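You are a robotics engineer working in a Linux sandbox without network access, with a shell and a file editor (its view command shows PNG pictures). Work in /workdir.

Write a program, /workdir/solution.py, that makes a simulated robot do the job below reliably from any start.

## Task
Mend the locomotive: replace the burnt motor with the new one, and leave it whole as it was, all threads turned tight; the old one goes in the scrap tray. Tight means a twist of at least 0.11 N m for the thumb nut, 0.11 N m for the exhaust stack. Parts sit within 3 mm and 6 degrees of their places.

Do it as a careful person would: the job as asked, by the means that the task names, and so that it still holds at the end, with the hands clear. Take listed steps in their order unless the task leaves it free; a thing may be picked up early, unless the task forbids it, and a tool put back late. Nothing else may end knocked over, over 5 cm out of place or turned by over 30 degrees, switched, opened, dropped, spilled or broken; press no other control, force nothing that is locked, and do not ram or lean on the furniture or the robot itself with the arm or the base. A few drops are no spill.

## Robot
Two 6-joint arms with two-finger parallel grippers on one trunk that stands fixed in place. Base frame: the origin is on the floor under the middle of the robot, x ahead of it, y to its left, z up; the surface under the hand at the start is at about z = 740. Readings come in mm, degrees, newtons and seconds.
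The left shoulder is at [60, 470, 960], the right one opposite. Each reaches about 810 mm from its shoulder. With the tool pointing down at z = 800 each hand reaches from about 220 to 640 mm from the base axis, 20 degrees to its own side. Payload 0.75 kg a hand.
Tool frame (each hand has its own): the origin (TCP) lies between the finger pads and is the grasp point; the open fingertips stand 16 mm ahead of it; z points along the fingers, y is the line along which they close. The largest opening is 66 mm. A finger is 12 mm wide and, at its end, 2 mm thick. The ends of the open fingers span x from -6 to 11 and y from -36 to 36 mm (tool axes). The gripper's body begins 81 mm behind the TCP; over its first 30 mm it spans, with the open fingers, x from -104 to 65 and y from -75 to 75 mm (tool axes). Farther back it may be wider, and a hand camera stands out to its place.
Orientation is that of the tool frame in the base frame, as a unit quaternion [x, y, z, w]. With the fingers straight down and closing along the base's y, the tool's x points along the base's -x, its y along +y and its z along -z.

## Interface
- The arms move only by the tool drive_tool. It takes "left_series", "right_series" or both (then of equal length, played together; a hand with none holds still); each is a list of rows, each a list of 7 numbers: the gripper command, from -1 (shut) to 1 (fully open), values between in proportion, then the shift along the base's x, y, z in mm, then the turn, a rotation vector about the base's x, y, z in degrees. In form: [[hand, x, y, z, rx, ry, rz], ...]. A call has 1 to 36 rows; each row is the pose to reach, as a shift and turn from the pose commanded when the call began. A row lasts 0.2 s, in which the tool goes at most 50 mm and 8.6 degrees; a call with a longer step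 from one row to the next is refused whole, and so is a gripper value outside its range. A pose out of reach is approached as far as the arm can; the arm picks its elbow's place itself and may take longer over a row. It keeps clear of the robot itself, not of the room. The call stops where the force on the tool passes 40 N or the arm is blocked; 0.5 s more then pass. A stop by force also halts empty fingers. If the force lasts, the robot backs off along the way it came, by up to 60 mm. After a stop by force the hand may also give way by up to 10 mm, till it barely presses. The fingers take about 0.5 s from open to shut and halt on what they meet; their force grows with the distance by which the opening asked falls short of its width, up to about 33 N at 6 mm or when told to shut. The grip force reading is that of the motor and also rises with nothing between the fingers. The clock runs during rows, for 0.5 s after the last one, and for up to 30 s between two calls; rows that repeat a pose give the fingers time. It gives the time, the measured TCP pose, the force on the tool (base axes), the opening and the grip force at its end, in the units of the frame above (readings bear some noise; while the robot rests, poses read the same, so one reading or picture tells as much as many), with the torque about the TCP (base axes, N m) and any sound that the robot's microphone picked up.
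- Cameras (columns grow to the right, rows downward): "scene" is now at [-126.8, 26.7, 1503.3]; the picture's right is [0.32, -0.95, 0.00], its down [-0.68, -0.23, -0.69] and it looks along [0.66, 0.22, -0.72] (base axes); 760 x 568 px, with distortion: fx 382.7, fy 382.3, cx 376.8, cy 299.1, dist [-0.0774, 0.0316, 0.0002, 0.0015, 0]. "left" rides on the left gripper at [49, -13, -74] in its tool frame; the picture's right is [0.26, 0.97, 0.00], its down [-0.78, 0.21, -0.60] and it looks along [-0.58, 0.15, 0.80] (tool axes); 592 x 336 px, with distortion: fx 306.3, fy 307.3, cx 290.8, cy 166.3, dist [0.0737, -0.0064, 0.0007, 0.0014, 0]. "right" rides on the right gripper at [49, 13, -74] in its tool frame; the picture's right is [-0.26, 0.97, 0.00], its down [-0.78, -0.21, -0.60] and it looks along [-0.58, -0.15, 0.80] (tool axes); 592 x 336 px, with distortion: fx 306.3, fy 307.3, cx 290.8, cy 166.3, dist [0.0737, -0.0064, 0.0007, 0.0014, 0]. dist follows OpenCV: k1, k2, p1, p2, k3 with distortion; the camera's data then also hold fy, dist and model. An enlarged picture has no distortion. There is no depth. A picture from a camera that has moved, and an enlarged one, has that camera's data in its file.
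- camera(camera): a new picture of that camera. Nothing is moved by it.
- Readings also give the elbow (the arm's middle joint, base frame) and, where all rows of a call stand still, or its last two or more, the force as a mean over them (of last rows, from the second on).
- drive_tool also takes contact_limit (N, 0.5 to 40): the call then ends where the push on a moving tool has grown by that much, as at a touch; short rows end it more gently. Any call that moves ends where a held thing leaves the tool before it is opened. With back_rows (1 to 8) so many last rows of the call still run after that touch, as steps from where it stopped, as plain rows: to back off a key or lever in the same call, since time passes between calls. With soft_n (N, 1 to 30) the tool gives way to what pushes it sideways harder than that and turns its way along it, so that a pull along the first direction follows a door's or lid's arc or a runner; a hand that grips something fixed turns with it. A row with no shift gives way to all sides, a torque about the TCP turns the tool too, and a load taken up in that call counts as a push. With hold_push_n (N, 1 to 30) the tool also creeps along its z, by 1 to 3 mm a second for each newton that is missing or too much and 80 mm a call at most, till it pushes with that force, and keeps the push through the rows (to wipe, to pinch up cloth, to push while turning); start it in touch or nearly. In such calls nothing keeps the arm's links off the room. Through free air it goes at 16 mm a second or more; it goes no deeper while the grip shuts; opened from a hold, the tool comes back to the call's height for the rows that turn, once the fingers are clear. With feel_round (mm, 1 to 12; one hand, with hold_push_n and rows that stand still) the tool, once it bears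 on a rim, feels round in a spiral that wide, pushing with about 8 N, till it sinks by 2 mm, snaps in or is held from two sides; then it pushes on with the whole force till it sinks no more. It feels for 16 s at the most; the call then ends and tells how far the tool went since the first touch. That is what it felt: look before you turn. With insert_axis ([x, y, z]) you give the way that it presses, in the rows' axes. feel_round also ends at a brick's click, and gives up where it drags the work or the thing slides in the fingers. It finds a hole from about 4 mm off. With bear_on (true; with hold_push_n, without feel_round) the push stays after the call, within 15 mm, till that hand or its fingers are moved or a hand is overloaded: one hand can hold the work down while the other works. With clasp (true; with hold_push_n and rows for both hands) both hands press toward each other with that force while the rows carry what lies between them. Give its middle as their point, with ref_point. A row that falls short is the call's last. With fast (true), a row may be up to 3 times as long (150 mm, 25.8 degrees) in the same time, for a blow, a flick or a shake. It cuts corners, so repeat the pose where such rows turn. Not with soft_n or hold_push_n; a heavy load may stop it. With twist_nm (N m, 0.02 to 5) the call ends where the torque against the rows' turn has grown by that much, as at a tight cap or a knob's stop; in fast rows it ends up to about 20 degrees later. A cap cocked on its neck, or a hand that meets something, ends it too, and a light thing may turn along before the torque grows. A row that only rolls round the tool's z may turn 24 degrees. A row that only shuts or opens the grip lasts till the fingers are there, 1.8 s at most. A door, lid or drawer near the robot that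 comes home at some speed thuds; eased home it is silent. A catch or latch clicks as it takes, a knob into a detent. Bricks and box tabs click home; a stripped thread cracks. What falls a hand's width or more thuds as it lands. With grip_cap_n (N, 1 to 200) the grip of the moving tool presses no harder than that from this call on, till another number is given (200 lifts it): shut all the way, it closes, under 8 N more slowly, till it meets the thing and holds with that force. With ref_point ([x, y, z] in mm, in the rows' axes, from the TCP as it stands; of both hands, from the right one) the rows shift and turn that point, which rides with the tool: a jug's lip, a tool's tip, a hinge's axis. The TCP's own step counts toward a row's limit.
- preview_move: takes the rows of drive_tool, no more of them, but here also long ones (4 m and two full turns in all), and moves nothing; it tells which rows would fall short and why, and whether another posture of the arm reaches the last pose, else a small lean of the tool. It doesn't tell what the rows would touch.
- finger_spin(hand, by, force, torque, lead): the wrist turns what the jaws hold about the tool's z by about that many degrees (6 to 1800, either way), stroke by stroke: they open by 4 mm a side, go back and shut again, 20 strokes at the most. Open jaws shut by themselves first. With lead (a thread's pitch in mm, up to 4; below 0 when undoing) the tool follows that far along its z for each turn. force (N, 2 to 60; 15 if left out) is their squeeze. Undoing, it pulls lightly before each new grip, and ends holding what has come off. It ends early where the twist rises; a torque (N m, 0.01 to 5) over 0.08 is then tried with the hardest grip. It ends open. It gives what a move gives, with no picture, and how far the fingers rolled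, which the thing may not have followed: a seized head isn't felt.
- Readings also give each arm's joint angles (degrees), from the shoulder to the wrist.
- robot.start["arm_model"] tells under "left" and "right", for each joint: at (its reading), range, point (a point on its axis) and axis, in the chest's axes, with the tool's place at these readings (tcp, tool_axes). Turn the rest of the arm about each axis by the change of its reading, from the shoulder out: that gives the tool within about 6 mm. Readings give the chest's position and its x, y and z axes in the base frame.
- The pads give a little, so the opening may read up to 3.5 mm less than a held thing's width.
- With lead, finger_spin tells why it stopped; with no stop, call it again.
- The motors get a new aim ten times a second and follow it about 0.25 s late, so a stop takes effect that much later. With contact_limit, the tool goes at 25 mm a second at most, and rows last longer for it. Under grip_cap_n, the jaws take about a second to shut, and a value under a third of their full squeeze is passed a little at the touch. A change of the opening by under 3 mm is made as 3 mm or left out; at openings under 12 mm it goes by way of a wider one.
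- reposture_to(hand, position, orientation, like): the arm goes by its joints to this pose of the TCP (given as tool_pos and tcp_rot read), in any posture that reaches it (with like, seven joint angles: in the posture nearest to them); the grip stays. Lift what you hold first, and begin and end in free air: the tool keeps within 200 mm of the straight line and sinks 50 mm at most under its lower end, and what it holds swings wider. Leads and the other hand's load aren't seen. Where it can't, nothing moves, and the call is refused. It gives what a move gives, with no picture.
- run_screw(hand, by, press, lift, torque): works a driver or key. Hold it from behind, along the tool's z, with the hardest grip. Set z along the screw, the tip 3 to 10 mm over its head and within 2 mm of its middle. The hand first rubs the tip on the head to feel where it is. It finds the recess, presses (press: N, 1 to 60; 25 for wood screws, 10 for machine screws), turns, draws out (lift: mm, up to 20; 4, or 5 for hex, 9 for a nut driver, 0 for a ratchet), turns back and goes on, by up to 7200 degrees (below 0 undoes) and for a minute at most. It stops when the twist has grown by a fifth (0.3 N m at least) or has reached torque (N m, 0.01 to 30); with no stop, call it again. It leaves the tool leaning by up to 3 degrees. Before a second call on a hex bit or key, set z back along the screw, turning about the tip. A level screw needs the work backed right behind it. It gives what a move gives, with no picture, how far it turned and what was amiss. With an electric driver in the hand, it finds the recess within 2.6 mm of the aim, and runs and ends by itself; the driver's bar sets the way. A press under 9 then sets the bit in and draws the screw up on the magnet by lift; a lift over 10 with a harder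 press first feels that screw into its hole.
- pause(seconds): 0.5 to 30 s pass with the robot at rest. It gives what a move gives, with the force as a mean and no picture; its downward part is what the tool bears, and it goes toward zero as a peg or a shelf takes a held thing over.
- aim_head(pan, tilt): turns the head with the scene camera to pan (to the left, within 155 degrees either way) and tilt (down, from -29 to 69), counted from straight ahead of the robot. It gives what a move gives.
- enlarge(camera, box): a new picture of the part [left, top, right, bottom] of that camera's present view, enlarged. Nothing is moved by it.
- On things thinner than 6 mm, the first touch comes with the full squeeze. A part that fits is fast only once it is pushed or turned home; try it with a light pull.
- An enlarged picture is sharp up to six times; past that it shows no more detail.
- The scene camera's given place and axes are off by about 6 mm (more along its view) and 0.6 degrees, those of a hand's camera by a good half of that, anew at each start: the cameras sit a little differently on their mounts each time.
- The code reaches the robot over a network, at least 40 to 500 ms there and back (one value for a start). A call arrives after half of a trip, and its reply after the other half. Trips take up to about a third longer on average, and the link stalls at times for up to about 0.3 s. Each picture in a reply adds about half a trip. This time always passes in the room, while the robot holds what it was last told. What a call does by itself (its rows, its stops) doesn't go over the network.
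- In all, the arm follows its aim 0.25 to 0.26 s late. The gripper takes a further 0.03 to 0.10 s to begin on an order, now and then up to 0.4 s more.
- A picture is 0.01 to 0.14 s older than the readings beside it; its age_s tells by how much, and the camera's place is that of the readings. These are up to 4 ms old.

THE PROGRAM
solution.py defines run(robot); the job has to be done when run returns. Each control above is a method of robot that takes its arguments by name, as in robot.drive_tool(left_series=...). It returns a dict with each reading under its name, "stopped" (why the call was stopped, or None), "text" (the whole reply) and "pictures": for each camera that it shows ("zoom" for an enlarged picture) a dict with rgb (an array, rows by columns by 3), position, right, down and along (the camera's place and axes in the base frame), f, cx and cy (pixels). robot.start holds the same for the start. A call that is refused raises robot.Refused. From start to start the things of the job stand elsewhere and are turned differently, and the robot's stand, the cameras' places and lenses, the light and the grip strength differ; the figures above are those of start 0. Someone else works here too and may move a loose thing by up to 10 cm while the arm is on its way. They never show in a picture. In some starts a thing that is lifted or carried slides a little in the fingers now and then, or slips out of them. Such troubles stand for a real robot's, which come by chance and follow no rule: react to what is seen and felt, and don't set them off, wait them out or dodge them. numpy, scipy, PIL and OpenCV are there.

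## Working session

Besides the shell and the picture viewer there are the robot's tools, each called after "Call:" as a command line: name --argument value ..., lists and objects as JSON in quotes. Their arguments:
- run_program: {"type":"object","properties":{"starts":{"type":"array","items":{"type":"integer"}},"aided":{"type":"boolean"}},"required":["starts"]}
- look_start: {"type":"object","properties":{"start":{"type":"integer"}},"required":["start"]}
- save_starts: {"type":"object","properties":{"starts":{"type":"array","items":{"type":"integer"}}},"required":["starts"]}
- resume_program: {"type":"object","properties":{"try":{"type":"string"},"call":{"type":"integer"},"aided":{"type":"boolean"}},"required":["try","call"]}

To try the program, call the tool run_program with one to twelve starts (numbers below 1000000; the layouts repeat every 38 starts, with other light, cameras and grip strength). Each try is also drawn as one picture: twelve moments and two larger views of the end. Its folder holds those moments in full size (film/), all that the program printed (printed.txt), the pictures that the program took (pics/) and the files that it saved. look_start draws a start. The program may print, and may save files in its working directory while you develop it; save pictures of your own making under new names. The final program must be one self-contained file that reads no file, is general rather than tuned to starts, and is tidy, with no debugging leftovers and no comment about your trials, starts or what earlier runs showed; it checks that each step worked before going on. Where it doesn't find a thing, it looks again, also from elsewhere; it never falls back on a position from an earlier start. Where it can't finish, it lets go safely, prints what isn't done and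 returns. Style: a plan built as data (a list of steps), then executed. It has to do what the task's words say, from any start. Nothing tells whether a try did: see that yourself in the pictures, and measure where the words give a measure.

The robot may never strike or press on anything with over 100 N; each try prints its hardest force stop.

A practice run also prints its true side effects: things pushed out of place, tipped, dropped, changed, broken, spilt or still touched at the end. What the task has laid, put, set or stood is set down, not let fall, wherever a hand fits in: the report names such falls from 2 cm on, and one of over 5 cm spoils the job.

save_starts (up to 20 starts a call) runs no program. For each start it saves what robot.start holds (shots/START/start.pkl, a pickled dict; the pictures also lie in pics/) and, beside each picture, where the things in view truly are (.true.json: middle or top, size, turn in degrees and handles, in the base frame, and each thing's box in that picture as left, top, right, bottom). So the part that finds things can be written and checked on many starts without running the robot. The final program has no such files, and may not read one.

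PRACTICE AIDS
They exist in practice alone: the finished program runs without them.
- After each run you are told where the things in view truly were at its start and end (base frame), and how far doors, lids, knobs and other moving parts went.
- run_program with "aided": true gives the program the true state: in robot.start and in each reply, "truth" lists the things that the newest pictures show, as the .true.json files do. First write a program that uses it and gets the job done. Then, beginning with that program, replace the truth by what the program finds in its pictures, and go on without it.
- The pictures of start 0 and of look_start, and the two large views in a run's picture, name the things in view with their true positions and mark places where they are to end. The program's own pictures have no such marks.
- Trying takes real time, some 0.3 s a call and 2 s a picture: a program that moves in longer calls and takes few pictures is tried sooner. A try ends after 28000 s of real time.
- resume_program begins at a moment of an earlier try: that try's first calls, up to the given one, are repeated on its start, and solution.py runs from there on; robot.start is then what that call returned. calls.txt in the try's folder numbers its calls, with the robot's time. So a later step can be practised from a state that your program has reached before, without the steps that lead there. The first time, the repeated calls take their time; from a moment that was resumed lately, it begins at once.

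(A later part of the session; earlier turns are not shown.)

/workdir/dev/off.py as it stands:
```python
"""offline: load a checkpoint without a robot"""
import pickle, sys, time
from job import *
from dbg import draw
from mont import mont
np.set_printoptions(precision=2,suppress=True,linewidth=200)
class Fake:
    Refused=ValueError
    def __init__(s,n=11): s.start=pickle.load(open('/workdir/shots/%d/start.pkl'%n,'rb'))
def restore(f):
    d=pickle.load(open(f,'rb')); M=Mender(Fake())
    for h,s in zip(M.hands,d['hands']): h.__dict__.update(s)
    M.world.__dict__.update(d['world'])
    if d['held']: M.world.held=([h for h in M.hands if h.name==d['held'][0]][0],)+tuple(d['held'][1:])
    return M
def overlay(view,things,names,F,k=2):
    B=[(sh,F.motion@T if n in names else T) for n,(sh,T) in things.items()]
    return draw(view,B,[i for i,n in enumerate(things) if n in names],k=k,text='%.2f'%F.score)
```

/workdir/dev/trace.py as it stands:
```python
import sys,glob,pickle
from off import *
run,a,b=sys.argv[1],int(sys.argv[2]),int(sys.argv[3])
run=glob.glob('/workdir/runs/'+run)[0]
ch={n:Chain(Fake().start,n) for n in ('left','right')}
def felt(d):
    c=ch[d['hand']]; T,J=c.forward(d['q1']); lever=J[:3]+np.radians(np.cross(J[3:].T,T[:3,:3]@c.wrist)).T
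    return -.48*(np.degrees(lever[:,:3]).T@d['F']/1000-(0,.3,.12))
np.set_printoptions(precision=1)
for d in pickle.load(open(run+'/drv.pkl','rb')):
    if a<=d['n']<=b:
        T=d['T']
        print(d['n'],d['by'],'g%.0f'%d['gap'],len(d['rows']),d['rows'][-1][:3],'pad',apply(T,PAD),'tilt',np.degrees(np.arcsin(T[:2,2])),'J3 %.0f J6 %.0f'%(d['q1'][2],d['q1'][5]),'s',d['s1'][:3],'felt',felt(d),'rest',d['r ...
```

```bash
cd /workdir/runs; sed -n '/STEP 10/,$p' 042_start6/out.txt | cut -c1-220 | head -230
```

```text
STEP 10 screw_on front nut
   screwing front nut right lean 1.0 stretch 575
   screwing front nut right lean 1.0 stretch 575
   491 sight_loose/sight front nut x [0. 0. 0. 0. 0. 0.] s0.00 n78
!! 491 Trouble with the front nut: the front nut is not where it was.
  File "/workdir/dev/job.py", line 429, in screw_on
  File "/workdir/dev/job.py", line 245, in fetch
  File "/workdir/dev/job.py", line 203, in take
    raise Trouble(f"the {name} is not where it was")

== saved t491 call 491 t 762.5 real 888
   screwing front nut right lean 1.0 stretch 575
   screwing front nut right lean 1.0 stretch 575
   screwing front nut right lean 1.0 stretch 575
   screwing front nut right lean 1.0 stretch 575
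   screwing front nut right lean 1.0 stretch 575
   screwing front nut right lean 1.0 stretch 575
   screwing front nut right lean 1.0 stretch 575
   plan front nut left pitch 0 J6 [-35, 6] stretch [507, 547] to [-153.2  -29.8  752. ] lean [-0.  0.] [0. 0.]
   503 sight_loose/sight front nut x [-0.   0.1 -0.6  0.   0.   0. ] s0.63 n76
   509 ease x6 miss [ 0.1  0.8 -1.6]
   514 shut gap 18.4 pad [-88.9  54.4 761.9] tilt [-0.2  0.8]
   521 sight_held/sight front nut x [-0.1  0.5 -0.4  0.  -0.  -0. ] s0.45 n79
   523 press (3, 1.2) {} foot [-154.6  -30.6  752.6] F [-2.0, 2.7, 8.7] | 
   screwing front nut right lean 1.0 stretch 575
   535 sight_loose/sight front nut x [ 1.2  1.   0.2 -0.  -0.   0.1] s0.53 n79
   538 ease x3 miss [0.2 0.5 0.9]
   542 shut gap 17.6 pad [-155.1  -29.4  761.7] tilt [0.1 1.3]
   viewpoint [0. 0.]
   549 take_bearings/sight_loco loco x [-0.6 -0.3  0.5  0.2 -0.9 -0.2] s0.60 n668
   549 sight_held/sight front nut x [ 0.6 -0.7 -0.6  0.   0.  -0. ] s0.57 n73
   551 take_bearings/sight_loco loco x [-0.2  0.1  0.4  0.1 -0.1  0. ] s0.62 n658
   551 sight_held/sight front nut x [-0.  0. -0.  0.  0. -0.] s0.58 n73
   552 g/sight_over_place loco x [-0.  -0.1 -0.  -0.   0.  -0. ] s0.53 n1957
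   552 sight_over_place/sight front nut x [ 0.5 -0.1  0.4 -0.   0.  -0. ] s0.63 n47
   552 hangs at [ 2.1 -0.3 32.1  0.  -0.  -0. ]
   554 take_bearings/sight_loco loco x [-0.2 -0.2 -0.3 -0.  -0.1 -0.1] s0.61 n637
   554 sight_held/sight front nut x [-0.1  0.1 -0.2  0.  -0.  -0. ] s0.58 n73
   555 g/sight_over_place loco x [-0.  -0.1 -0.  -0.   0.  -0. ] s0.52 n1952
   555 sight_over_place/sight front nut x [-0.1 -0.4 -0.1 -0.   0.  -0. ] s0.71 n47
   555 hangs at [ 0.6 -0.3 23.   0.2 -0.1  0.1]
   561 ease x6 miss [-0.3  0.2 -1.8]
   564 plumb x3 miss [ 0.7 -0.4  0.2]
   565 press (4, 1.2) {} foot [  1.9 -45.9 836.9] F [9.2, 8.5, 7.1] | 
   566 rolled to 149 gap 17.6 pad [  1.3 -45.8 845.2] tilt [0.4 0.2] M 0.09
   572 ease x5 miss [0.1 0.1 0.2]
   STOP 573 drive_tool stopped in row 13 (right hand): the arm was blocked (hand on something outside); the commanded pose is now the measured one
!! 573 Trouble with the front nut: stopped in row 13 (right hand): the arm was blocked (hand on something outside); the commanded pose is now the measured one.
  File "/workdir/dev/arm.py", line 306, in roll
  File "/workdir/dev/arm.py", line 224, in follow
  File "/workdir/dev/harness.py", line 71, in drive
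  File "/workdir/dev/arm.py", line 200, in drive

== saved t573 call 573 t 877.7 real 1003
   581 survey/follow_loco loco x [-1.1 -0.4 -0.  -0.   0.   0.3] s0.57 n2620
   screwing front nut right lean 1.0 stretch 570
   585 take_bearings/sight_loco loco x [ 1.6  0.8 -0.  -0.4  0.9  0.1] s0.61 n666
   587 take_bearings/sight_loco loco x [-0.2  0.1  0.1  0.   0.1 -0. ] s0.60 n652
   595 shut gap 18.4 pad [  0.9 -46.1 844. ] tilt [-0.5  0.1]
   596 rolled to 149 gap 17.6 pad [  0.4 -46.7 844. ] tilt [-0.1 -0.6] M 0.11
   602 rolled to 153 gap 18.4 pad [  0.7 -45.1 843.9] tilt [-0.1 -0.2] M 0.10
   606 rolled to 152 gap 18.8 pad [  0.9 -45.4 845.3] tilt [-0.2 -0.2] M 0.09
   610 rolled to 153 gap 17.6 pad [  0.7 -46.8 845.8] tilt [-0.2 -0.4] M 0.12
   614 rolled to 152 gap 17.6 pad [ -0.1 -47.4 846.1] tilt [-0.5 -0.5] M 0.16
   620 rolled to 153 gap 17.6 pad [ -0.6 -47.6 845.8] tilt [-0.5 -0.7] M 0.09
   STOP 625 drive_tool stopped in row 6 (right hand): the torque grew by the amount asked; the commanded pose is now the measured one
   625 rolled to -71 gap 18.4 pad [  0.  -46.1 844.4] tilt [-0.1  1.4] M -0.16
   631 ease x4 miss [-0.   0.1  0. ]
   633 rolled to -151 gap 18.8 pad [  0.2 -46.1 845.9] tilt [-2.1  0.7] M 0.31
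   634 rolled to -147 gap 18.8 pad [  0.6 -46.1 845.9] tilt [-1.9  0.8] M 0.36
   642 survey/follow_loco loco x [ 0.1  0.6 -0.  -0.   0.  -0.1] s0.53 n2677
   at [  0. -46. 834.] | true thumb nut [ -2. -46. 840.] y-128 t0
== saved s10 call 642 t 1011.4 real 1140
STEP 11 screw_on rear nut
   screwing rear nut left lean 1.5 stretch 592
   screwing rear nut left lean 1.5 stretch 592
   646 sight_loose/sight rear nut x [ 0.  -0.4 -0.   0.   0.  -0.2] s0.59 n72
   650 ease x4 miss [-0.4 -0.2  2.2]
   655 shut gap 18.8 pad [-122.6   12.1  762.2] tilt [-0.4  0. ]
   viewpoint [0. 0.]
   662 take_bearings/sight_loco loco x [ 1.2  1.  -0.7 -0.3  0.6  0.3] s0.66 n287
   662 sight_held/sight rear nut x [ 0.6 -0.5  0.6  0.   0.  -0. ] s0.43 n88
   664 take_bearings/sight_loco loco x [-0.1  0.  -0.2 -0.1  0.1  0. ] s0.66 n275
   664 sight_held/sight rear nut x [ 0.1 -0.3  0.6  0.   0.  -0. ] s0.47 n87
   665 g/sight_over_place loco x [-0.2 -0.1 -0.  -0.   0.   0. ] s0.56 n1980
   665 sight_over_place/sight rear nut x [0. 0. 0. 0. 0. 0.] s0.00 n0
   665 hangs at [-0.6 -1.3 32.4  0.4  0.2 -0.1]
   667 take_bearings/sight_loco loco x [-0.1  0.3 -0.1 -0.1  0.1 -0. ] s0.71 n251
   667 sight_held/sight rear nut x [ 0.1 -0.1  0.2  0.  -0.   0. ] s0.46 n88
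   668 g/sight_over_place loco x [-0.2 -0.1 -0.  -0.   0.   0. ] s0.56 n1961
   668 sight_over_place/sight rear nut x [0. 0. 0. 0. 0. 0.] s0.00 n0
   668 hangs at [ 0.1 -1.  22.5 -0.4  0.2  0. ]
   674 ease x6 miss [ 0.4  0.4 -0.7]
   678 plumb x4 miss [-0.4 -0.2  0.3]
   679 press (4, 1.2) {} foot [ -0.6  17.3 838.8] F [0.6, -2.8, 5.8] | stops so far: 1
   680 rolled to -153 gap 18.8 pad [ -1.3  18.6 846.3] tilt [ 0.2 -2.4] M 0.11
   685 ease x3 miss [0.3 0.1 0.4]
   687 rolled to -152 gap 17.6 pad [ -0.3  18.6 846.2] tilt [-0.2 -1.7] M 0.10
   693 rolled to -152 gap 17.6 pad [ -0.2  18.5 843.4] tilt [-0.1 -2. ] M 0.14
   699 rolled to -152 gap 17.6 pad [ -0.3  18.4 845.3] tilt [-0.2 -1.6] M 0.12
   704 rolled to -153 gap 17.6 pad [ -0.8  17.9 844.3] tilt [ 0.1 -1.6] M 0.07
   709 ease x3 miss [ 0.4 -0.3  0.5]
   711 rolled to -153 gap 17.6 pad [ -3.5  19.6 843.6] tilt [-0.4 -1.2] M 0.12
!! 715 Trouble with the rear nut: the hand is held off its aim.
  File "/workdir/dev/job.py", line 319, in regrip
  File "/workdir/dev/job.py", line 215, in close_on
  File "/workdir/dev/harness.py", line 50, in g
  File "/workdir/dev/arm.py", line 281, in ease

== saved t715 call 715 t 1139.8 real 1270
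   723 survey/follow_loco loco x [ 0.2 -0.9  0.   0.   0.   0.2] s0.54 n2614
   723 survey/follow_loco loco x [ 0.6 -0.2 -0.  -0.   0.  -0. ] s0.60 n1368
   screwing rear nut left lean 2.0 stretch 592
   727 take_bearings/sight_loco loco x [ 0.1 -0.8  0.5  0.1 -0.2  0.1] s0.63 n374
   730 ease x3 miss [-0.3 -0.2  1.6]
   740 ease x6 miss [ 1.5 -0.4  4.9]
   741 shut gap 18.4 pad [  0.7  16.9 848.9] tilt [-0.1  0. ]
   742 rolled to -152 gap 18.4 pad [  1.4  18.8 848.2] tilt [-0.6 -0.1] M 0.14
   747 ease x4 miss [-0.7 -0.4 -0.6]
   STOP 752 drive_tool stopped in row 6 (left hand): the torque grew by the amount asked; the commanded pose is now the measured one
   752 rolled to 73 gap 18.8 pad [ -2.3  18.8 845. ] tilt [ 1.1 -0.2] M -0.19
   757 ease x4 miss [-0.1 -0.6 -0.4]
   762 ease x4 miss [ 0.3  0.3 -0.9]
   764 rolled to 150 gap 18.4 pad [ -0.3  17.1 845.3] tilt [0.4 2.2] M 0.07
   765 rolled to 146 gap 18.0 pad [ -0.2  16.4 845.4] tilt [0.4 2. ] M 0.03
   766 rolled to 142 gap 17.6 pad [ -0.5  15.4 845.2] tilt [0.5 1.9] M 0.10
   767 rolled to 134 gap 17.6 pad [ -1.   15.1 845.1] tilt [0.6 1.7] M 0.23
   768 rolled to 126 gap 17.6 pad [ -1.6  15.3 845.1] tilt [0.8 1.4] M 0.28
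   769 rolled to 118 gap 17.6 pad [ -2.1  15.4 845.1] tilt [0.8 1.3] M 0.32
   770 rolled to 110 gap 17.6 pad [ -2.6  15.7 845. ] tilt [0.9 1. ] M 0.33
   771 rolled to 102 gap 17.6 pad [ -3.1  16.  845. ] tilt [0.9 0.7] M 0.37
   779 survey/follow_loco loco x [-0.6  0.3 -0.  -0.   0.  -0. ] s0.56 n2675
   779 survey/follow_loco loco x [ 0.6 -0.1 -0.  -0.   0.  -0. ] s0.60 n1425
   at [  0.  18. 834.] | true thumb nut [ -1. -47. 840.] y-127 t0
== saved s11 call 779 t 1222.6 real 1350
STEP 12 put_on bonnet
   plan bonnet right pitch 12 J6 [97, 128] stretch [287, 552] to [  0.  -28.1 794. ] lean [ 0.1 12. ] [-0. 12.]
   783 sight_loose/sight bonnet x [-5.2  1.5  0.3  0.  -0.   0.1] s0.78 n179
   786 ease x3 miss [-0.4  0.4 -1. ]
   793 shut gap 51.2 pad [-139.5 -278.9  794.3] tilt [-0.5 12.6]
   viewpoint [-65.  65.]
   800 take_bearings/sight_loco loco x [ 1.   1.5 -1.3 -0.4 -0.2 -0.1] s0.65 n183
   800 sight_held/sight bonnet x [-0.4  0.2  0.4  0.2 -0.   0.1] s0.69 n204
   802 take_bearings/sight_loco loco x [0. 0. 0. 0. 0. 0.] s0.00 n0
   802 sight_held/sight bonnet x [-0.1 -0.  -0.1 -0.3  0.1  0.1] s0.72 n203
   803 g/sight_over_place loco x [ 0. -0. -0. -0.  0. -0.] s0.54 n1929
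   803 sight_over_place/sight bonnet x [ 2.7  1.4 -2.6 -0.2 -0.2 -0. ] s0.65 n423
   803 hangs at [-0.6 -2.8 89.8 -0.5  0.4 -0.4]
   805 take_bearings/sight_loco loco x [0. 0. 0. 0. 0. 0.] s0.00 n0
   805 sight_held/sight bonnet x [-0.  -1.4  0.1  0.2 -0.2 -0. ] s0.72 n203
   806 g/sight_over_place loco x [-0.  -0.1 -0.  -0.   0.  -0.1] s0.47 n1272
   806 sight_over_place/sight bonnet x [ 2.4  0.9 -3.  -0.2  0.3  0.2] s0.55 n410
   806 hangs at [ 2.5  0.1 26.1  0.4 -0.5  0.2]
   808 take_bearings/sight_loco loco x [-0.3  0.  -0.1  0.   0.  -0. ] s0.83 n19
   808 sight_held/sight bonnet x [-0.  -1.1  0.1  0.2  0.2 -0.2] s0.72 n202
   809 g/sight_over_place loco x [-0.1 -0.1 -0.  -0.   0.  -0.1] s0.48 n1187
   809 sight_over_place/sight bonnet x [ 1.4  1.1 -2.8 -0.1  0.2  0.3] s0.52 n408
   809 hangs at [-1.8  0.8 23.1  0.1  0.4  0.3]
   810 ease x1 miss [ 0.1 -0.1 -1.6]
   815 plumb x5 miss [-1.   0.3 -0.1]
   816 press (4, 1.2) {} foot [ -1.3 -27.4 794.8] F [-1.3, -0.6, 6.0] | stops so far: 1
   822 check_fitted/confirm bonnet x [ 0.6  0.5 -0.  -0.  -0.   0.5] s0.64 n429
   825 survey/follow_loco loco x [ 0.7 -0.1 -0.  -0.  -0.   0.1] s0.53 n1122
   at [  0.  -28.1 794. ] | true bonnet [ -1. -29. 825.] y-89 t0
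== saved s12 call 825 t 1280.0 real 1408
STEP 13 screw_on stack
   screwing stack right lean 1.0 stretch 553
   screwing stack right lean 1.0 stretch 553
   829 sight_loose/sight stack x [-1.2 -1.   0.3 -0.1 -0.  -0.2] s0.67 n118
   838 shut gap 14.4 pad [-139.2  -91.7  762.5] tilt [0.  0.2]
   viewpoint [0. 0.]
   845 take_bearings/sight_loco loco x [-1.3 -1.2  0.5  0.1  0.2  0.4] s0.47 n177
   845 sight_held/sight stack x [ 0.7 -0.   0.8  0.1  0.  -0. ] s0.63 n154
   847 take_bearings/sight_loco loco x [ 0.4 -0.1 -0.   0.1  0.  -0. ] s0.49 n195
   847 sight_held/sight stack x [0.1 0.  0.1 0.  0.1 0. ] s0.64 n162
   848 g/sight_over_place loco x [-0. -0. -0. -0.  0. -0.] s0.49 n1560
   848 sight_over_place/sight stack x [-0.   0.2 -0.  -0.1  0.   0. ] s0.73 n65
   848 hangs at [ 1.5  0.4 31.5 -0.2 -0.   0.1]
   850 take_bearings/sight_loco loco x [ 0.  -0.  -0.1  0.1  0.1 -0. ] s0.50 n186
   850 sight_held/sight stack x [ 0.  -0.2  0.1  0.1  0.  -0. ] s0.63 n156
   851 g/sight_over_place loco x [-0.  -0.1 -0.  -0.   0.  -0. ] s0.49 n1554
   851 sight_over_place/sight stack x [-0.2  0.4 -0.2 -0.1  0.   0. ] s0.73 n61
   851 hangs at [-0.1 -0.1 23.6  0.2 -0.  -0.1]
   855 ease x4 miss [ 0.   0.  -2.5]
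   858 plumb x3 miss [ 0.1 -0.1  0.4]
   859 press (4, 1.2) {} foot [  0.2 -86.1 858.8] F [2.9, 2.9, 8.8] | stops so far: 1
   860 rolled to 148 gap 14.0 pad [ -0.5 -87.4 866.8] tilt [1.8 0.5] M 0.13
   869 ease x5 miss [-0.4  0.1  1.1]
   871 rolled to 152 gap 14.0 pad [ -0.  -85.9 868.4] tilt [1.2 0.1] M 0.11
   875 rolled to 152 gap 14.0 pad [ -1.6 -85.7 868.1] tilt [ 1. -0.] M 0.11
   879 rolled to 152 gap 14.8 pad [ -0.9 -86.2 868.2] tilt [1.2 0. ] M 0.13
   STOP 883 drive_tool stopped in row 15 (right hand): the torque grew by the amount asked; the commanded pose is now the measured one
   883 rolled to 87 gap 14.4 pad [ -2.4 -84.6 869.7] tilt [2.  0.4] M -0.28
   889 ease x3 miss [-0.3 -0.1 -0.4]
   891 rolled to -150 gap 14.8 pad [ -0.9 -86.4 868.8] tilt [-0.2 -1.7] M 0.17
   892 rolled to -146 gap 14.8 pad [ -0.7 -86.5 868.8] tilt [-0.2 -1.7] M 0.24
   893 rolled to -142 gap 14.8 pad [ -1.2 -86.2 869.1] tilt [-0.4 -1.4] M 0.21
   894 rolled to -134 gap 14.4 pad [ -1.  -86.  869.7] tilt [-0.6 -1.3] M 0.23
   895 rolled to -127 gap 14.4 pad [ -0.2 -85.8 869.8] tilt [-0.7 -1.1] M 0.26
   896 rolled to -119 gap 14.8 pad [ -0.4 -85.9 869.8] tilt [-1.  -0.9] M 0.32
   897 rolled to -111 gap 14.8 pad [ -0.4 -86.  870. ] tilt [-1.3 -0.5] M 0.34
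   905 survey/follow_loco loco x [-0.8  0.1 -0.  -0.  -0.  -0.1] s0.53 n2358
   at [  0.  -86.1 856. ] | true stack [ -2. -87. 872.] y54 t0
== saved s13 call 905 t 1415.5 real 1563
STEP 14 put_on cab
   plan cab left pitch 0 J6 [-134, -133] stretch [353, 560] to [  0.   72.3 794. ] lean [ 0.  -0.1] [0. 0.]
   909 sight_loose/sight cab x [-1.   0.5 -1.7  0.1  0.  -0.9] s0.70 n111
   911 sight_loose/sight cab x [-0.3  0.1 -0.2  0.   0.  -0. ] s0.69 n112
   920 shut gap 49.6 pad [-138.1  222.6  831.5] tilt [ 0.9 -1.1]
   viewpoint [0. 0.]
   927 take_bearings/sight_loco loco x [ 1.4  1.2  1.1  0.5 -0.5 -0.7] s0.57 n177
   927 sight_held/sight cab x [-0.9 -0.2  0.9 -0.2 -0.4 -0.3] s0.73 n186
   929 take_bearings/sight_loco loco x [ 0.1 -0.3  0.1  0.1 -0.1 -0.1] s0.58 n209
   929 sight_held/sight cab x [-0. -0.  0. -0. -0.  0.] s0.74 n188
   930 g/sight_over_place loco x [ 0.1  0.  -0.  -0.   0.  -0. ] s0.50 n1571
   930 sight_over_place/sight cab x [ 2.1  0.6  0.6  0.1  0.1 -0.4] s0.67 n691
   930 hangs at [ 1.8  0.3 79.  -0.1  0.1 -0.3]
   932 take_bearings/sight_loco loco x [ 0.2 -0.   0.  -0.1  0.5 -0.1] s0.45 n149
   932 sight_held/sight cab x [-1.1 -0.5 -1.5 -0.  -0.1  0.3] s0.73 n189
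   933 g/sight_over_place loco x [ 0.   0.1 -0.  -0.   0.  -0. ] s0.45 n1353
   933 sight_over_place/sight cab x [ 1.   0.8 -0.5 -0.   0.4 -0.4] s0.59 n663
   933 hangs at [ 0.7  1.2 21.1 -0.1 -0.   0.4]
   939 ease x6 miss [-0.3 -0.1 -0. ]
   943 plumb x4 miss [-0.4  0.3 -0. ]
   944 press (4, 1.2) {} foot [  0.2  72.6 794.6] F [0.0, -1.3, 5.2] | stops so far: 1
   950 check_fitted/confirm cab x [ 0.2 -0.4 -0.  -0.   0.  -0. ] s0.62 n659
   at [  0.   72.3 794. ] | true cab [ -1.  66. 846.] y-90 t0
== saved s14 call 953 t 1477.3 real 1642
```

```bash
cd /workdir/dev; python trace.py 042_start6 564 574; echo; python trace.py 042_start6 704 742; echo; python trace.py 042_start6 750 771
```

```text
564 steer g18 2 [-3.6  2.9 -3.6] pad [  0.7 -46.4 849.7] tilt [-0.5  0. ] J3 51 J6 -157 s [ 0.3 -0.4  0.5] felt [ 0.3 -0.4  0.6] rest [-0.   0.4] miss [ 0.7 -0.4  0.2]
565 g g18 6 [0. 0. 0.] pad [  1.9 -46.  846.8] tilt [0.  0.4] J3 52 J6 -157 s [ 0.3 -0.8 -0.5] felt [0.3 1.5 1.4] rest [0.  2.2] 
566 roll g18 18 [  1.8  -5.1 -10.9] pad [  1.3 -45.8 845.2] tilt [0.4 0.2] J3 52 J6 149 s [ 0.1  0.  -0.3] felt [0.3 2.7 1.3] rest [0.2 2.4] 
567 g g31 1 [0. 0. 0.] pad [  0.7 -46.4 840.2] tilt [-0.  -0.1] J3 52 J6 149 s [ 0.1 -0.5 -0.1] felt [0.2 1.8 1.1] rest [-0.   2.2] 
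568 steer g32 2 [-1.5  2.9  6.3] pad [ -1.5 -48.2 840.2] tilt [-0.6 -0.6] J3 52 J6 149 s [ 0.3 -0.5 -0.5] felt [ 0.2  1.  -0.1] rest [-0.   1.8] miss [-1.5 -2.2 -5. ]
569 steer g32 1 [0.7 1.6 0.7] pad [ -1.5 -48.1 840.2] tilt [-0.8 -0.9] J3 51 J6 149 s [ 0.3 -0.4 -0.5] felt [ 0.1  1.2 -0.2] rest [-0.   1.4] miss [-1.5 -2.1 -5. ]
570 steer g32 1 [0.8 1.4 0.9] pad [ -1.1 -47.1 840.6] tilt [-0.9 -1.1] J3 50 J6 150 s [ 0.3 -0.5 -0.5] felt [ 0.2  0.9 -0.3] rest [-0.   1.2] miss [-1.1 -1.1 -4.6]
571 steer g32 1 [ 2.3 -0.8  2.6] pad [ -0.1 -46.1 841.5] tilt [-0.9 -1.1] J3 49 J6 150 s [ 0.1 -0.7 -0.5] felt [ 0.2  0.7 -0.4] rest [-0.   1.4] miss [-0.1 -0.1 -3.7]
572 steer g32 2 [ 1.1 -0.9  4.6] pad [  0.1 -45.9 845.4] tilt [-1.  -1.3] J3 48 J6 150 s [-0.1 -0.8 -0.5] felt [ 0.2  0.9 -0.3] rest [-0.   1.4] miss [0.1 0.1 0.2]
573 roll g34 13 [ -4.8   0.2 -10.6] pad [ 17.6 -56.8 838.2] tilt [-0.5 -0.2] J3 48 J6 -107 s [-0.   0.8  0.5] felt [-1.1  1.   1. ] rest [-0.   0.5] 
574 g g34 1 [0. 0. 0.] pad [ 17.5 -56.5 838.3] tilt [-0.5 -0.1] J3 48 J6 -106 s [0.  0.8 0.5] felt [-0.4  0.4  0.7] rest [-0.   0.6] 

704 roll g18 18 [-1.5 -1.9  7.3] pad [ -0.8  17.9 844.3] tilt [ 0.1 -1.6] J3 41 J6 -153 s [-0.1 -0.   0. ] felt [-0.2 -0.6 -0.7] rest [ 0.2 -0. ] 
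705 g g32 1 [0. 0. 0.] pad [ -0.5  18.2 844. ] tilt [ 0.2 -1.6] J3 41 J6 -153 s [-0.   0.  -0.1] felt [-0.1  0.2  0.3] rest [ 0.2 -0.2] 
706 roll g32 13 [ 1.3  1.6 -0.5] pad [ -3.1  17.7 843.7] tilt [ 0.6 -0.9] J3 41 J6 152 s [-0.2  0.1 -0.3] felt [-0.1 -0.1 -0.4] rest [ 0.3 -0.2] 
707 steer g32 2 [ 5.1  1.9 -4.7] pad [  1.1  18.1 846. ] tilt [ 0.8 -1.1] J3 40 J6 153 s [-0.3  0.9  0.2] felt [ 0.   1.  -0.1] rest [ 0.1 -0.9] miss [1.1 0.1 0.7]
708 steer g32 3 [-5.8 -4.3  4. ] pad [  1.1  18.2 846.1] tilt [ 0.7 -1.2] J3 40 J6 153 s [0.3 0.6 0.1] felt [-0.1  0.2 -0.2] rest [ 0.  -0.7] miss [1.1 0.2 0.8]
709 steer g32 1 [-1.3  0.   0.6] pad [  0.4  17.7 845.8] tilt [ 0.7 -1.2] J3 40 J6 153 s [0.3 0.2 0.5] felt [0.2 0.1 0.3] rest [ 0.  -0.7] miss [ 0.4 -0.3  0.5]
710 g g18 1 [0. 0. 0.] pad [ -0.4  18.9 842.7] tilt [ 0.9 -1.1] J3 42 J6 153 s [ 0.3  0.7 -0.5] felt [ 0.4 -0.1  0.5] rest [ 0.1 -0.3] 
711 roll g18 18 [-0.6  0.1  5. ] pad [ -3.5  19.6 843.6] tilt [-0.4 -1.2] J3 41 J6 -153 s [-0.1 -0.1  0.3] felt [-0.1 -1.2 -0.9] rest [ 0.  -1.1] 
712 g g32 1 [0. 0. 0.] pad [ -2.4  18.8 843.9] tilt [-0.1 -1.4] J3 41 J6 -153 s [-0.1  0.   0.1] felt [-0.1 -0.5 -0.2] rest [ 0.3 -0.9] 
713 steer g32 2 [ 4.9  0.1 -4. ] pad [  1.   16.6 849.9] tilt [ 0.5 -2.1] J3 40 J6 -153 s [-0.3  0.9 -0.5] felt [ 0.1  0.7 -0.1] rest [ 0.3 -0.3] miss [ 1.  -1.4  4.7]
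714 steer g32 1 [-2.2  1.6  0.8] pad [  0.5  17.4 846.6] tilt [ 0.4 -2. ] J3 41 J6 -153 s [-0.2 -0.1  0.5] felt [-0.1 -0.1  0.3] rest [ 0.3 -0.1] miss [ 0.5 -0.6  1.3]
715 roll g32 13 [ 0.4 -0.6  1.4] pad [  8.2  33.8 843.5] tilt [0.2 0.3] J3 41 J6 152 s [ 0.3  0.  -0.5] felt [ 0.9  0.3 -0.4] rest [ 0.8 -1.2] 
716 g g32 1 [0. 0. 0.] pad [ -1.9  19.  845.8] tilt [ 0.4 -1. ] J3 41 J6 153 s [-0.3  0.   0.1] felt [ 0.3  0.2 -0.2] rest [ 0.3 -1. ] 
717 move g32 5 [-0.2 -0.1 44.8] pad [ -0.3  16.9 893.7] tilt [ 0.8 -1.6] J3 32 J6 153 s [-0.3  0.9 -0.5] felt [ 0.2  0.3 -0.2] rest [ 0.2 -0.3] 
718 move g32 4 [-29.3  33.1 132.7] pad [ -25.9   49.6 1032.8] tilt [ 1.1 -2.1] J3 16 J6 154 s [-0.3 -0.8  0.5] felt [0.  0.6 0.3] rest [0.3 1.2] 
719 move g32 15 [-80.6 430.   14.5] pad [-112.8  487.1 1051.3] tilt [ 0.1 -0.2] J3 106 J6 -4 s [-0.3  0.3  0.5] felt [-0.1 -0.2  0.5] rest [ 0.2 -0.2] 
724 g g32 1 [0. 0. 0.] pad [-111.8  488.7 1051.3] tilt [ 0.1 -0.3] J3 106 J6 -5 s [0. 0. 0.] felt [-0.2  0.1  0.2] rest [-0.   0.1] 
725 move g32 15 [  74.1 -424.5  -23.2] pad [ -32.4   52.8 1029.4] tilt [0.7 0.2] J3 15 J6 154 s [ 0.3 -0.8  0.5] felt [-0.1  0.9  0.4] rest [0.  1.1] 
726 move g32 5 [  36.8  -35.9 -155.9] pad [ -1.6  18.  869.9] tilt [-0.1  0.4] J3 31 J6 154 s [-0.3  0.9 -0.1] felt [-0.4  1.1  0.1] rest [ 0.2 -0.6] 
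728 steer g32 2 [ 4.   2.2 -4.5] pad [  3.6  18.4 866.2] tilt [ 0.3 -0.3] J3 30 J6 153 s [-0.3  0.9 -0.5] felt [0.1 0.6 0.4] rest [-0.   0.3] miss [3.6 0.4 2. ]
729 steer g32 3 [-7.9 -5.1  6.3] pad [  1.5  19.2 865.7] tilt [-0.1  0.2] J3 30 J6 154 s [ 0.3  0.2 -0.5] felt [ 0.3 -0.1  0.1] rest [-0.   0.3] miss [1.5 1.2 1.5]
730 steer g32 1 [-1.3 -1.2  0. ] pad [ -0.3  17.8 865.8] tilt [-0.1  0.2] J3 31 J6 154 s [ 0.3  0.3 -0.5] felt [0.1 0.3 0.1] rest [-0.   0.3] miss [-0.3 -0.2  1.6]
731 steer g32 2 [ 4.6  5.4 -3.5] pad [ -1.   18.1 860. ] tilt [-0.2  0.3] J3 32 J6 154 s [-0.3 -0.3  0.5] felt [-0.  -0.2  0.2] rest [-0.   0.1] miss [-1.   0.1 -0.4]
732 steer g32 2 [ 1.   0.1 -6.9] pad [ -0.3  17.7 856.3] tilt [-0.   0.1] J3 33 J6 154 s [-0.3 -0.1  0.5] felt [-0.2  0.2  0.4] rest [-0.  0.] miss [-0.3 -0.3  1.3]
733 steer g32 2 [ 0.5  0.3 -7.1] pad [  1.6  18.7 852.4] tilt [0.1 0. ] J3 33 J6 153 s [-0.3  0.   0.5] felt [-0.1  0.2  0.2] rest [-0.   0.1] miss [1.6 0.7 2.9]
734 steer g32 3 [-6.2 -5.1 -7.4] pad [  0.8  18.8 843.3] tilt [0.1 0. ] J3 35 J6 153 s [0.3 0.  0.5] felt [0.4 0.3 0.4] rest [-0.  -0.2] miss [ 0.8  0.8 -0.8]
735 steer g32 1 [-0.3 -1.2 -2.9] pad [ -0.4  17.2 842.5] tilt [ 0.2 -0.1] J3 36 J6 154 s [0.3 0.4 0.5] felt [0.2 0.6 0.2] rest [-0.  -0.5] miss [-0.4 -0.8 -1.6]
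736 steer g32 2 [ 6.   4.3 -1.3] pad [ -0.7  17.5 842.3] tilt [0.1 0.1] J3 35 J6 154 s [-0.3  0.9  0.4] felt [-0.2  0.8 -0.1] rest [ 0. -1.] miss [-0.7 -0.5 -1.8]
737 steer g32 1 [ 0.8  0.7 -0.8] pad [ -0.1  17.3 842.3] tilt [0.1 0.1] J3 35 J6 153 s [-0.3  0.9  0.5] felt [-0.1  1.3  0.3] rest [ 0.  -0.8] miss [-0.1 -0.7 -1.8]
738 steer g32 1 [0.6 0.4 1.9] pad [  0.9  17.9 842. ] tilt [0.1 0. ] J3 35 J6 153 s [-0.3  0.9  0.1] felt [-0.1  0.5 -0.1] rest [ 0.  -0.6] miss [ 0.9 -0.1 -2.1]
739 steer g32 3 [-4.1 -5.3  5. ] pad [  1.2  17.9 845.2] tilt [-0.1  0.2] J3 34 J6 154 s [ 0.3  0.9 -0.5] felt [ 0.1  0.6 -0.1] rest [-0.  -0.3] miss [ 1.2 -0.1  1.1]
740 steer g32 1 [-0.9 -0.   3. ] pad [  1.5  17.6 849. ] tilt [-0.   0.1] J3 33 J6 154 s [0.3 0.4 0.5] felt [ 0.1  0.8 -0. ] rest [-0.  -0.6] miss [ 1.5 -0.4  4.9]
741 g g18 1 [0. 0. 0.] pad [  0.7  16.9 848.9] tilt [-0.1  0. ] J3 33 J6 154 s [0.2 0.5 0.5] felt [0.2 0.9 0.7] rest [-0.  -0.7] 
742 roll g18 18 [ 1.9 -0.7  8. ] pad [  1.4  18.8 848.2] tilt [-0.6 -0.1] J3 33 J6 -152 s [ 0.   0.  -0.2] felt [-0.2 -0.2 -0.1] rest [-0.2 -0.7] 

750 steer g32 1 [-1.3 -0.5  2.9] pad [  0.4  17.9 845.3] tilt [0.6 0. ] J3 36 J6 153 s [-0.2 -0.3  0.4] felt [-0.2 -0.1  0. ] rest [0.1 0.1] miss [ 0.4 -0.1 -0. ]
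751 g g19 1 [0. 0. 0.] pad [ -0.2  17.8 845.3] tilt [0.5 0. ] J3 36 J6 153 s [-0.2 -0.3  0.4] felt [-0.1 -0.   0.2] rest [0.1 0.1] 
752 roll g19 18 [-2.7 -3.6 -0.5] pad [ -2.3  18.8 845. ] tilt [ 1.1 -0.2] J3 36 J6 73 s [-0.   0.9  0.5] felt [-0.1  0.9  0.1] rest [-0.   0.5] 
753 g g32 1 [0. 0. 0.] pad [ -2.2  18.  844.8] tilt [ 1.1 -0.4] J3 36 J6 74 s [0.  0.9 0.4] felt [-0.   0.   0.2] rest [-0.1  0.7] 
754 steer g32 2 [ 3.6  3.2 -1.3] pad [ -1.   20.  845.1] tilt [ 1.  -0.2] J3 36 J6 74 s [-0.3  0.9  0.5] felt [ 0.   0.1 -0. ] rest [-0.1  0.7] miss [-1.   2.  -0.2]
755 steer g32 3 [-2.5 -8.   5.2] pad [  1.9  17.2 851.6] tilt [ 1.  -0.3] J3 31 J6 74 s [0.3 0.9 0.2] felt [ 0.   0.6 -0.1] rest [-0.1  1. ] miss [ 1.9 -0.8  6.3]
756 steer g32 1 [-1.7  0.3 -0.2] pad [  1.   15.9 851.6] tilt [ 1.2 -0.4] J3 31 J6 74 s [0.3 0.2 0.5] felt [0.2 0.2 0.2] rest [-0.1  1.5] miss [ 1.  -2.1  6.3]
757 steer g32 2 [ 4.5  5.4 -0.5] pad [ -0.1  17.4 844.9] tilt [ 0.8 -0.1] J3 33 J6 74 s [-0.3 -0.3  0.5] felt [ 0.1 -0.4  0.1] rest [-0.1  1.6] miss [-0.1 -0.6 -0.4]
758 roll g32 4 [-6.5 -0.9 -0.2] pad [  1.5  18.7 851.1] tilt [0.6 2.1] J3 28 J6 153 s [-0.3 -0.9  0.5] felt [0.2 0.9 0.1] rest [1.7 1.5] 
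759 steer g32 3 [-4.9 -4.3 -6.1] pad [ -2.2  13.1 848.7] tilt [0.9 1.7] J3 29 J6 154 s [-0.2 -0.4  0.5] felt [0.  0.9 0.4] rest [1.7 1.6] miss [-2.2 -4.9  3.4]
760 steer g32 2 [3.9 5.3 0.9] pad [ -3.8  15.1 841.7] tilt [0.6 2.1] J3 31 J6 154 s [-0.3 -0.9  0.5] felt [-0.1  0.5  0.7] rest [1.7 1.2] miss [-3.8 -2.9 -3.7]
761 steer g32 2 [ 5.   1.8 -1.6] pad [ -0.7  18.9 842. ] tilt [0.4 2.4] J3 31 J6 154 s [-0.3  0.  -0.5] felt [-0.2  0.6 -0.1] rest [1.7 1. ] miss [-0.7  0.9 -3.3]
762 steer g32 1 [ 0.5 -0.3  0.2] pad [  0.3  18.3 844.4] tilt [0.6 2.2] J3 30 J6 154 s [-0.3  0.2 -0.5] felt [-0.   0.5 -0.2] rest [1.7 1.1] miss [ 0.3  0.3 -0.9]
763 g g18 1 [0. 0. 0.] pad [  0.   17.6 845.5] tilt [0.4 2.3] J3 29 J6 154 s [-0.3 -0.4  0.5] felt [-0.2  1.   0.2] rest [1.7 0.8] 
764 roll g18 1 [-0.6 -1.  -0.9] pad [ -0.3  17.1 845.3] tilt [0.4 2.2] J3 29 J6 150 s [-0.1 -0.2  0.1] felt [-0.1  1.3  0.8] rest [1.6 0.8] 
765 roll g18 1 [-0.3 -0.6 -0.5] pad [ -0.2  16.4 845.4] tilt [0.4 2. ] J3 28 J6 146 s [-0.1 -0.3  0.5] felt [-0.1  1.5  0.6] rest [1.5 0.9] 
766 roll g18 1 [-0.1 -0.5 -0.2] pad [ -0.5  15.4 845.2] tilt [0.5 1.9] J3 29 J6 142 s [-0.1 -0.   0.5] felt [-0.1  1.8  1.2] rest [1.5 0.5] 
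767 roll g18 1 [-0.2 -0.2 -0.2] pad [ -1.   15.1 845.1] tilt [0.6 1.7] J3 29 J6 134 s [-0.   0.2 -0.4] felt [-0.4  1.8  0.9] rest [1.4 1.4] 
768 roll g18 1 [-0.4  0.1 -0.1] pad [ -1.6  15.3 845.1] tilt [0.8 1.4] J3 31 J6 126 s [-0.   0.8 -0.5] felt [0.1 1.6 1.1] rest [1.4 1.2] 
769 roll g18 1 [-0.1  0.   1.3] pad [ -2.1  15.4 845.1] tilt [0.8 1.3] J3 31 J6 118 s [ 0.   0.4 -0.5] felt [-0.5  1.5  1. ] rest [1.4 1.6] 
770 roll g18 1 [-0.1  0.1  0.6] pad [ -2.6  15.7 845. ] tilt [0.9 1. ] J3 32 J6 110 s [ 0.   0.8 -0.5] felt [-0.2  1.6  1.1] rest [1.2 1.5] 
771 roll g18 1 [0.1 0.1 1.5] pad [ -3.1  16.  845. ] tilt [0.9 0.7] J3 33 J6 102 s [ 0.1  0.7 -0.5] felt [-0.1  1.   0.9] rest [1.1 1.6] 
```

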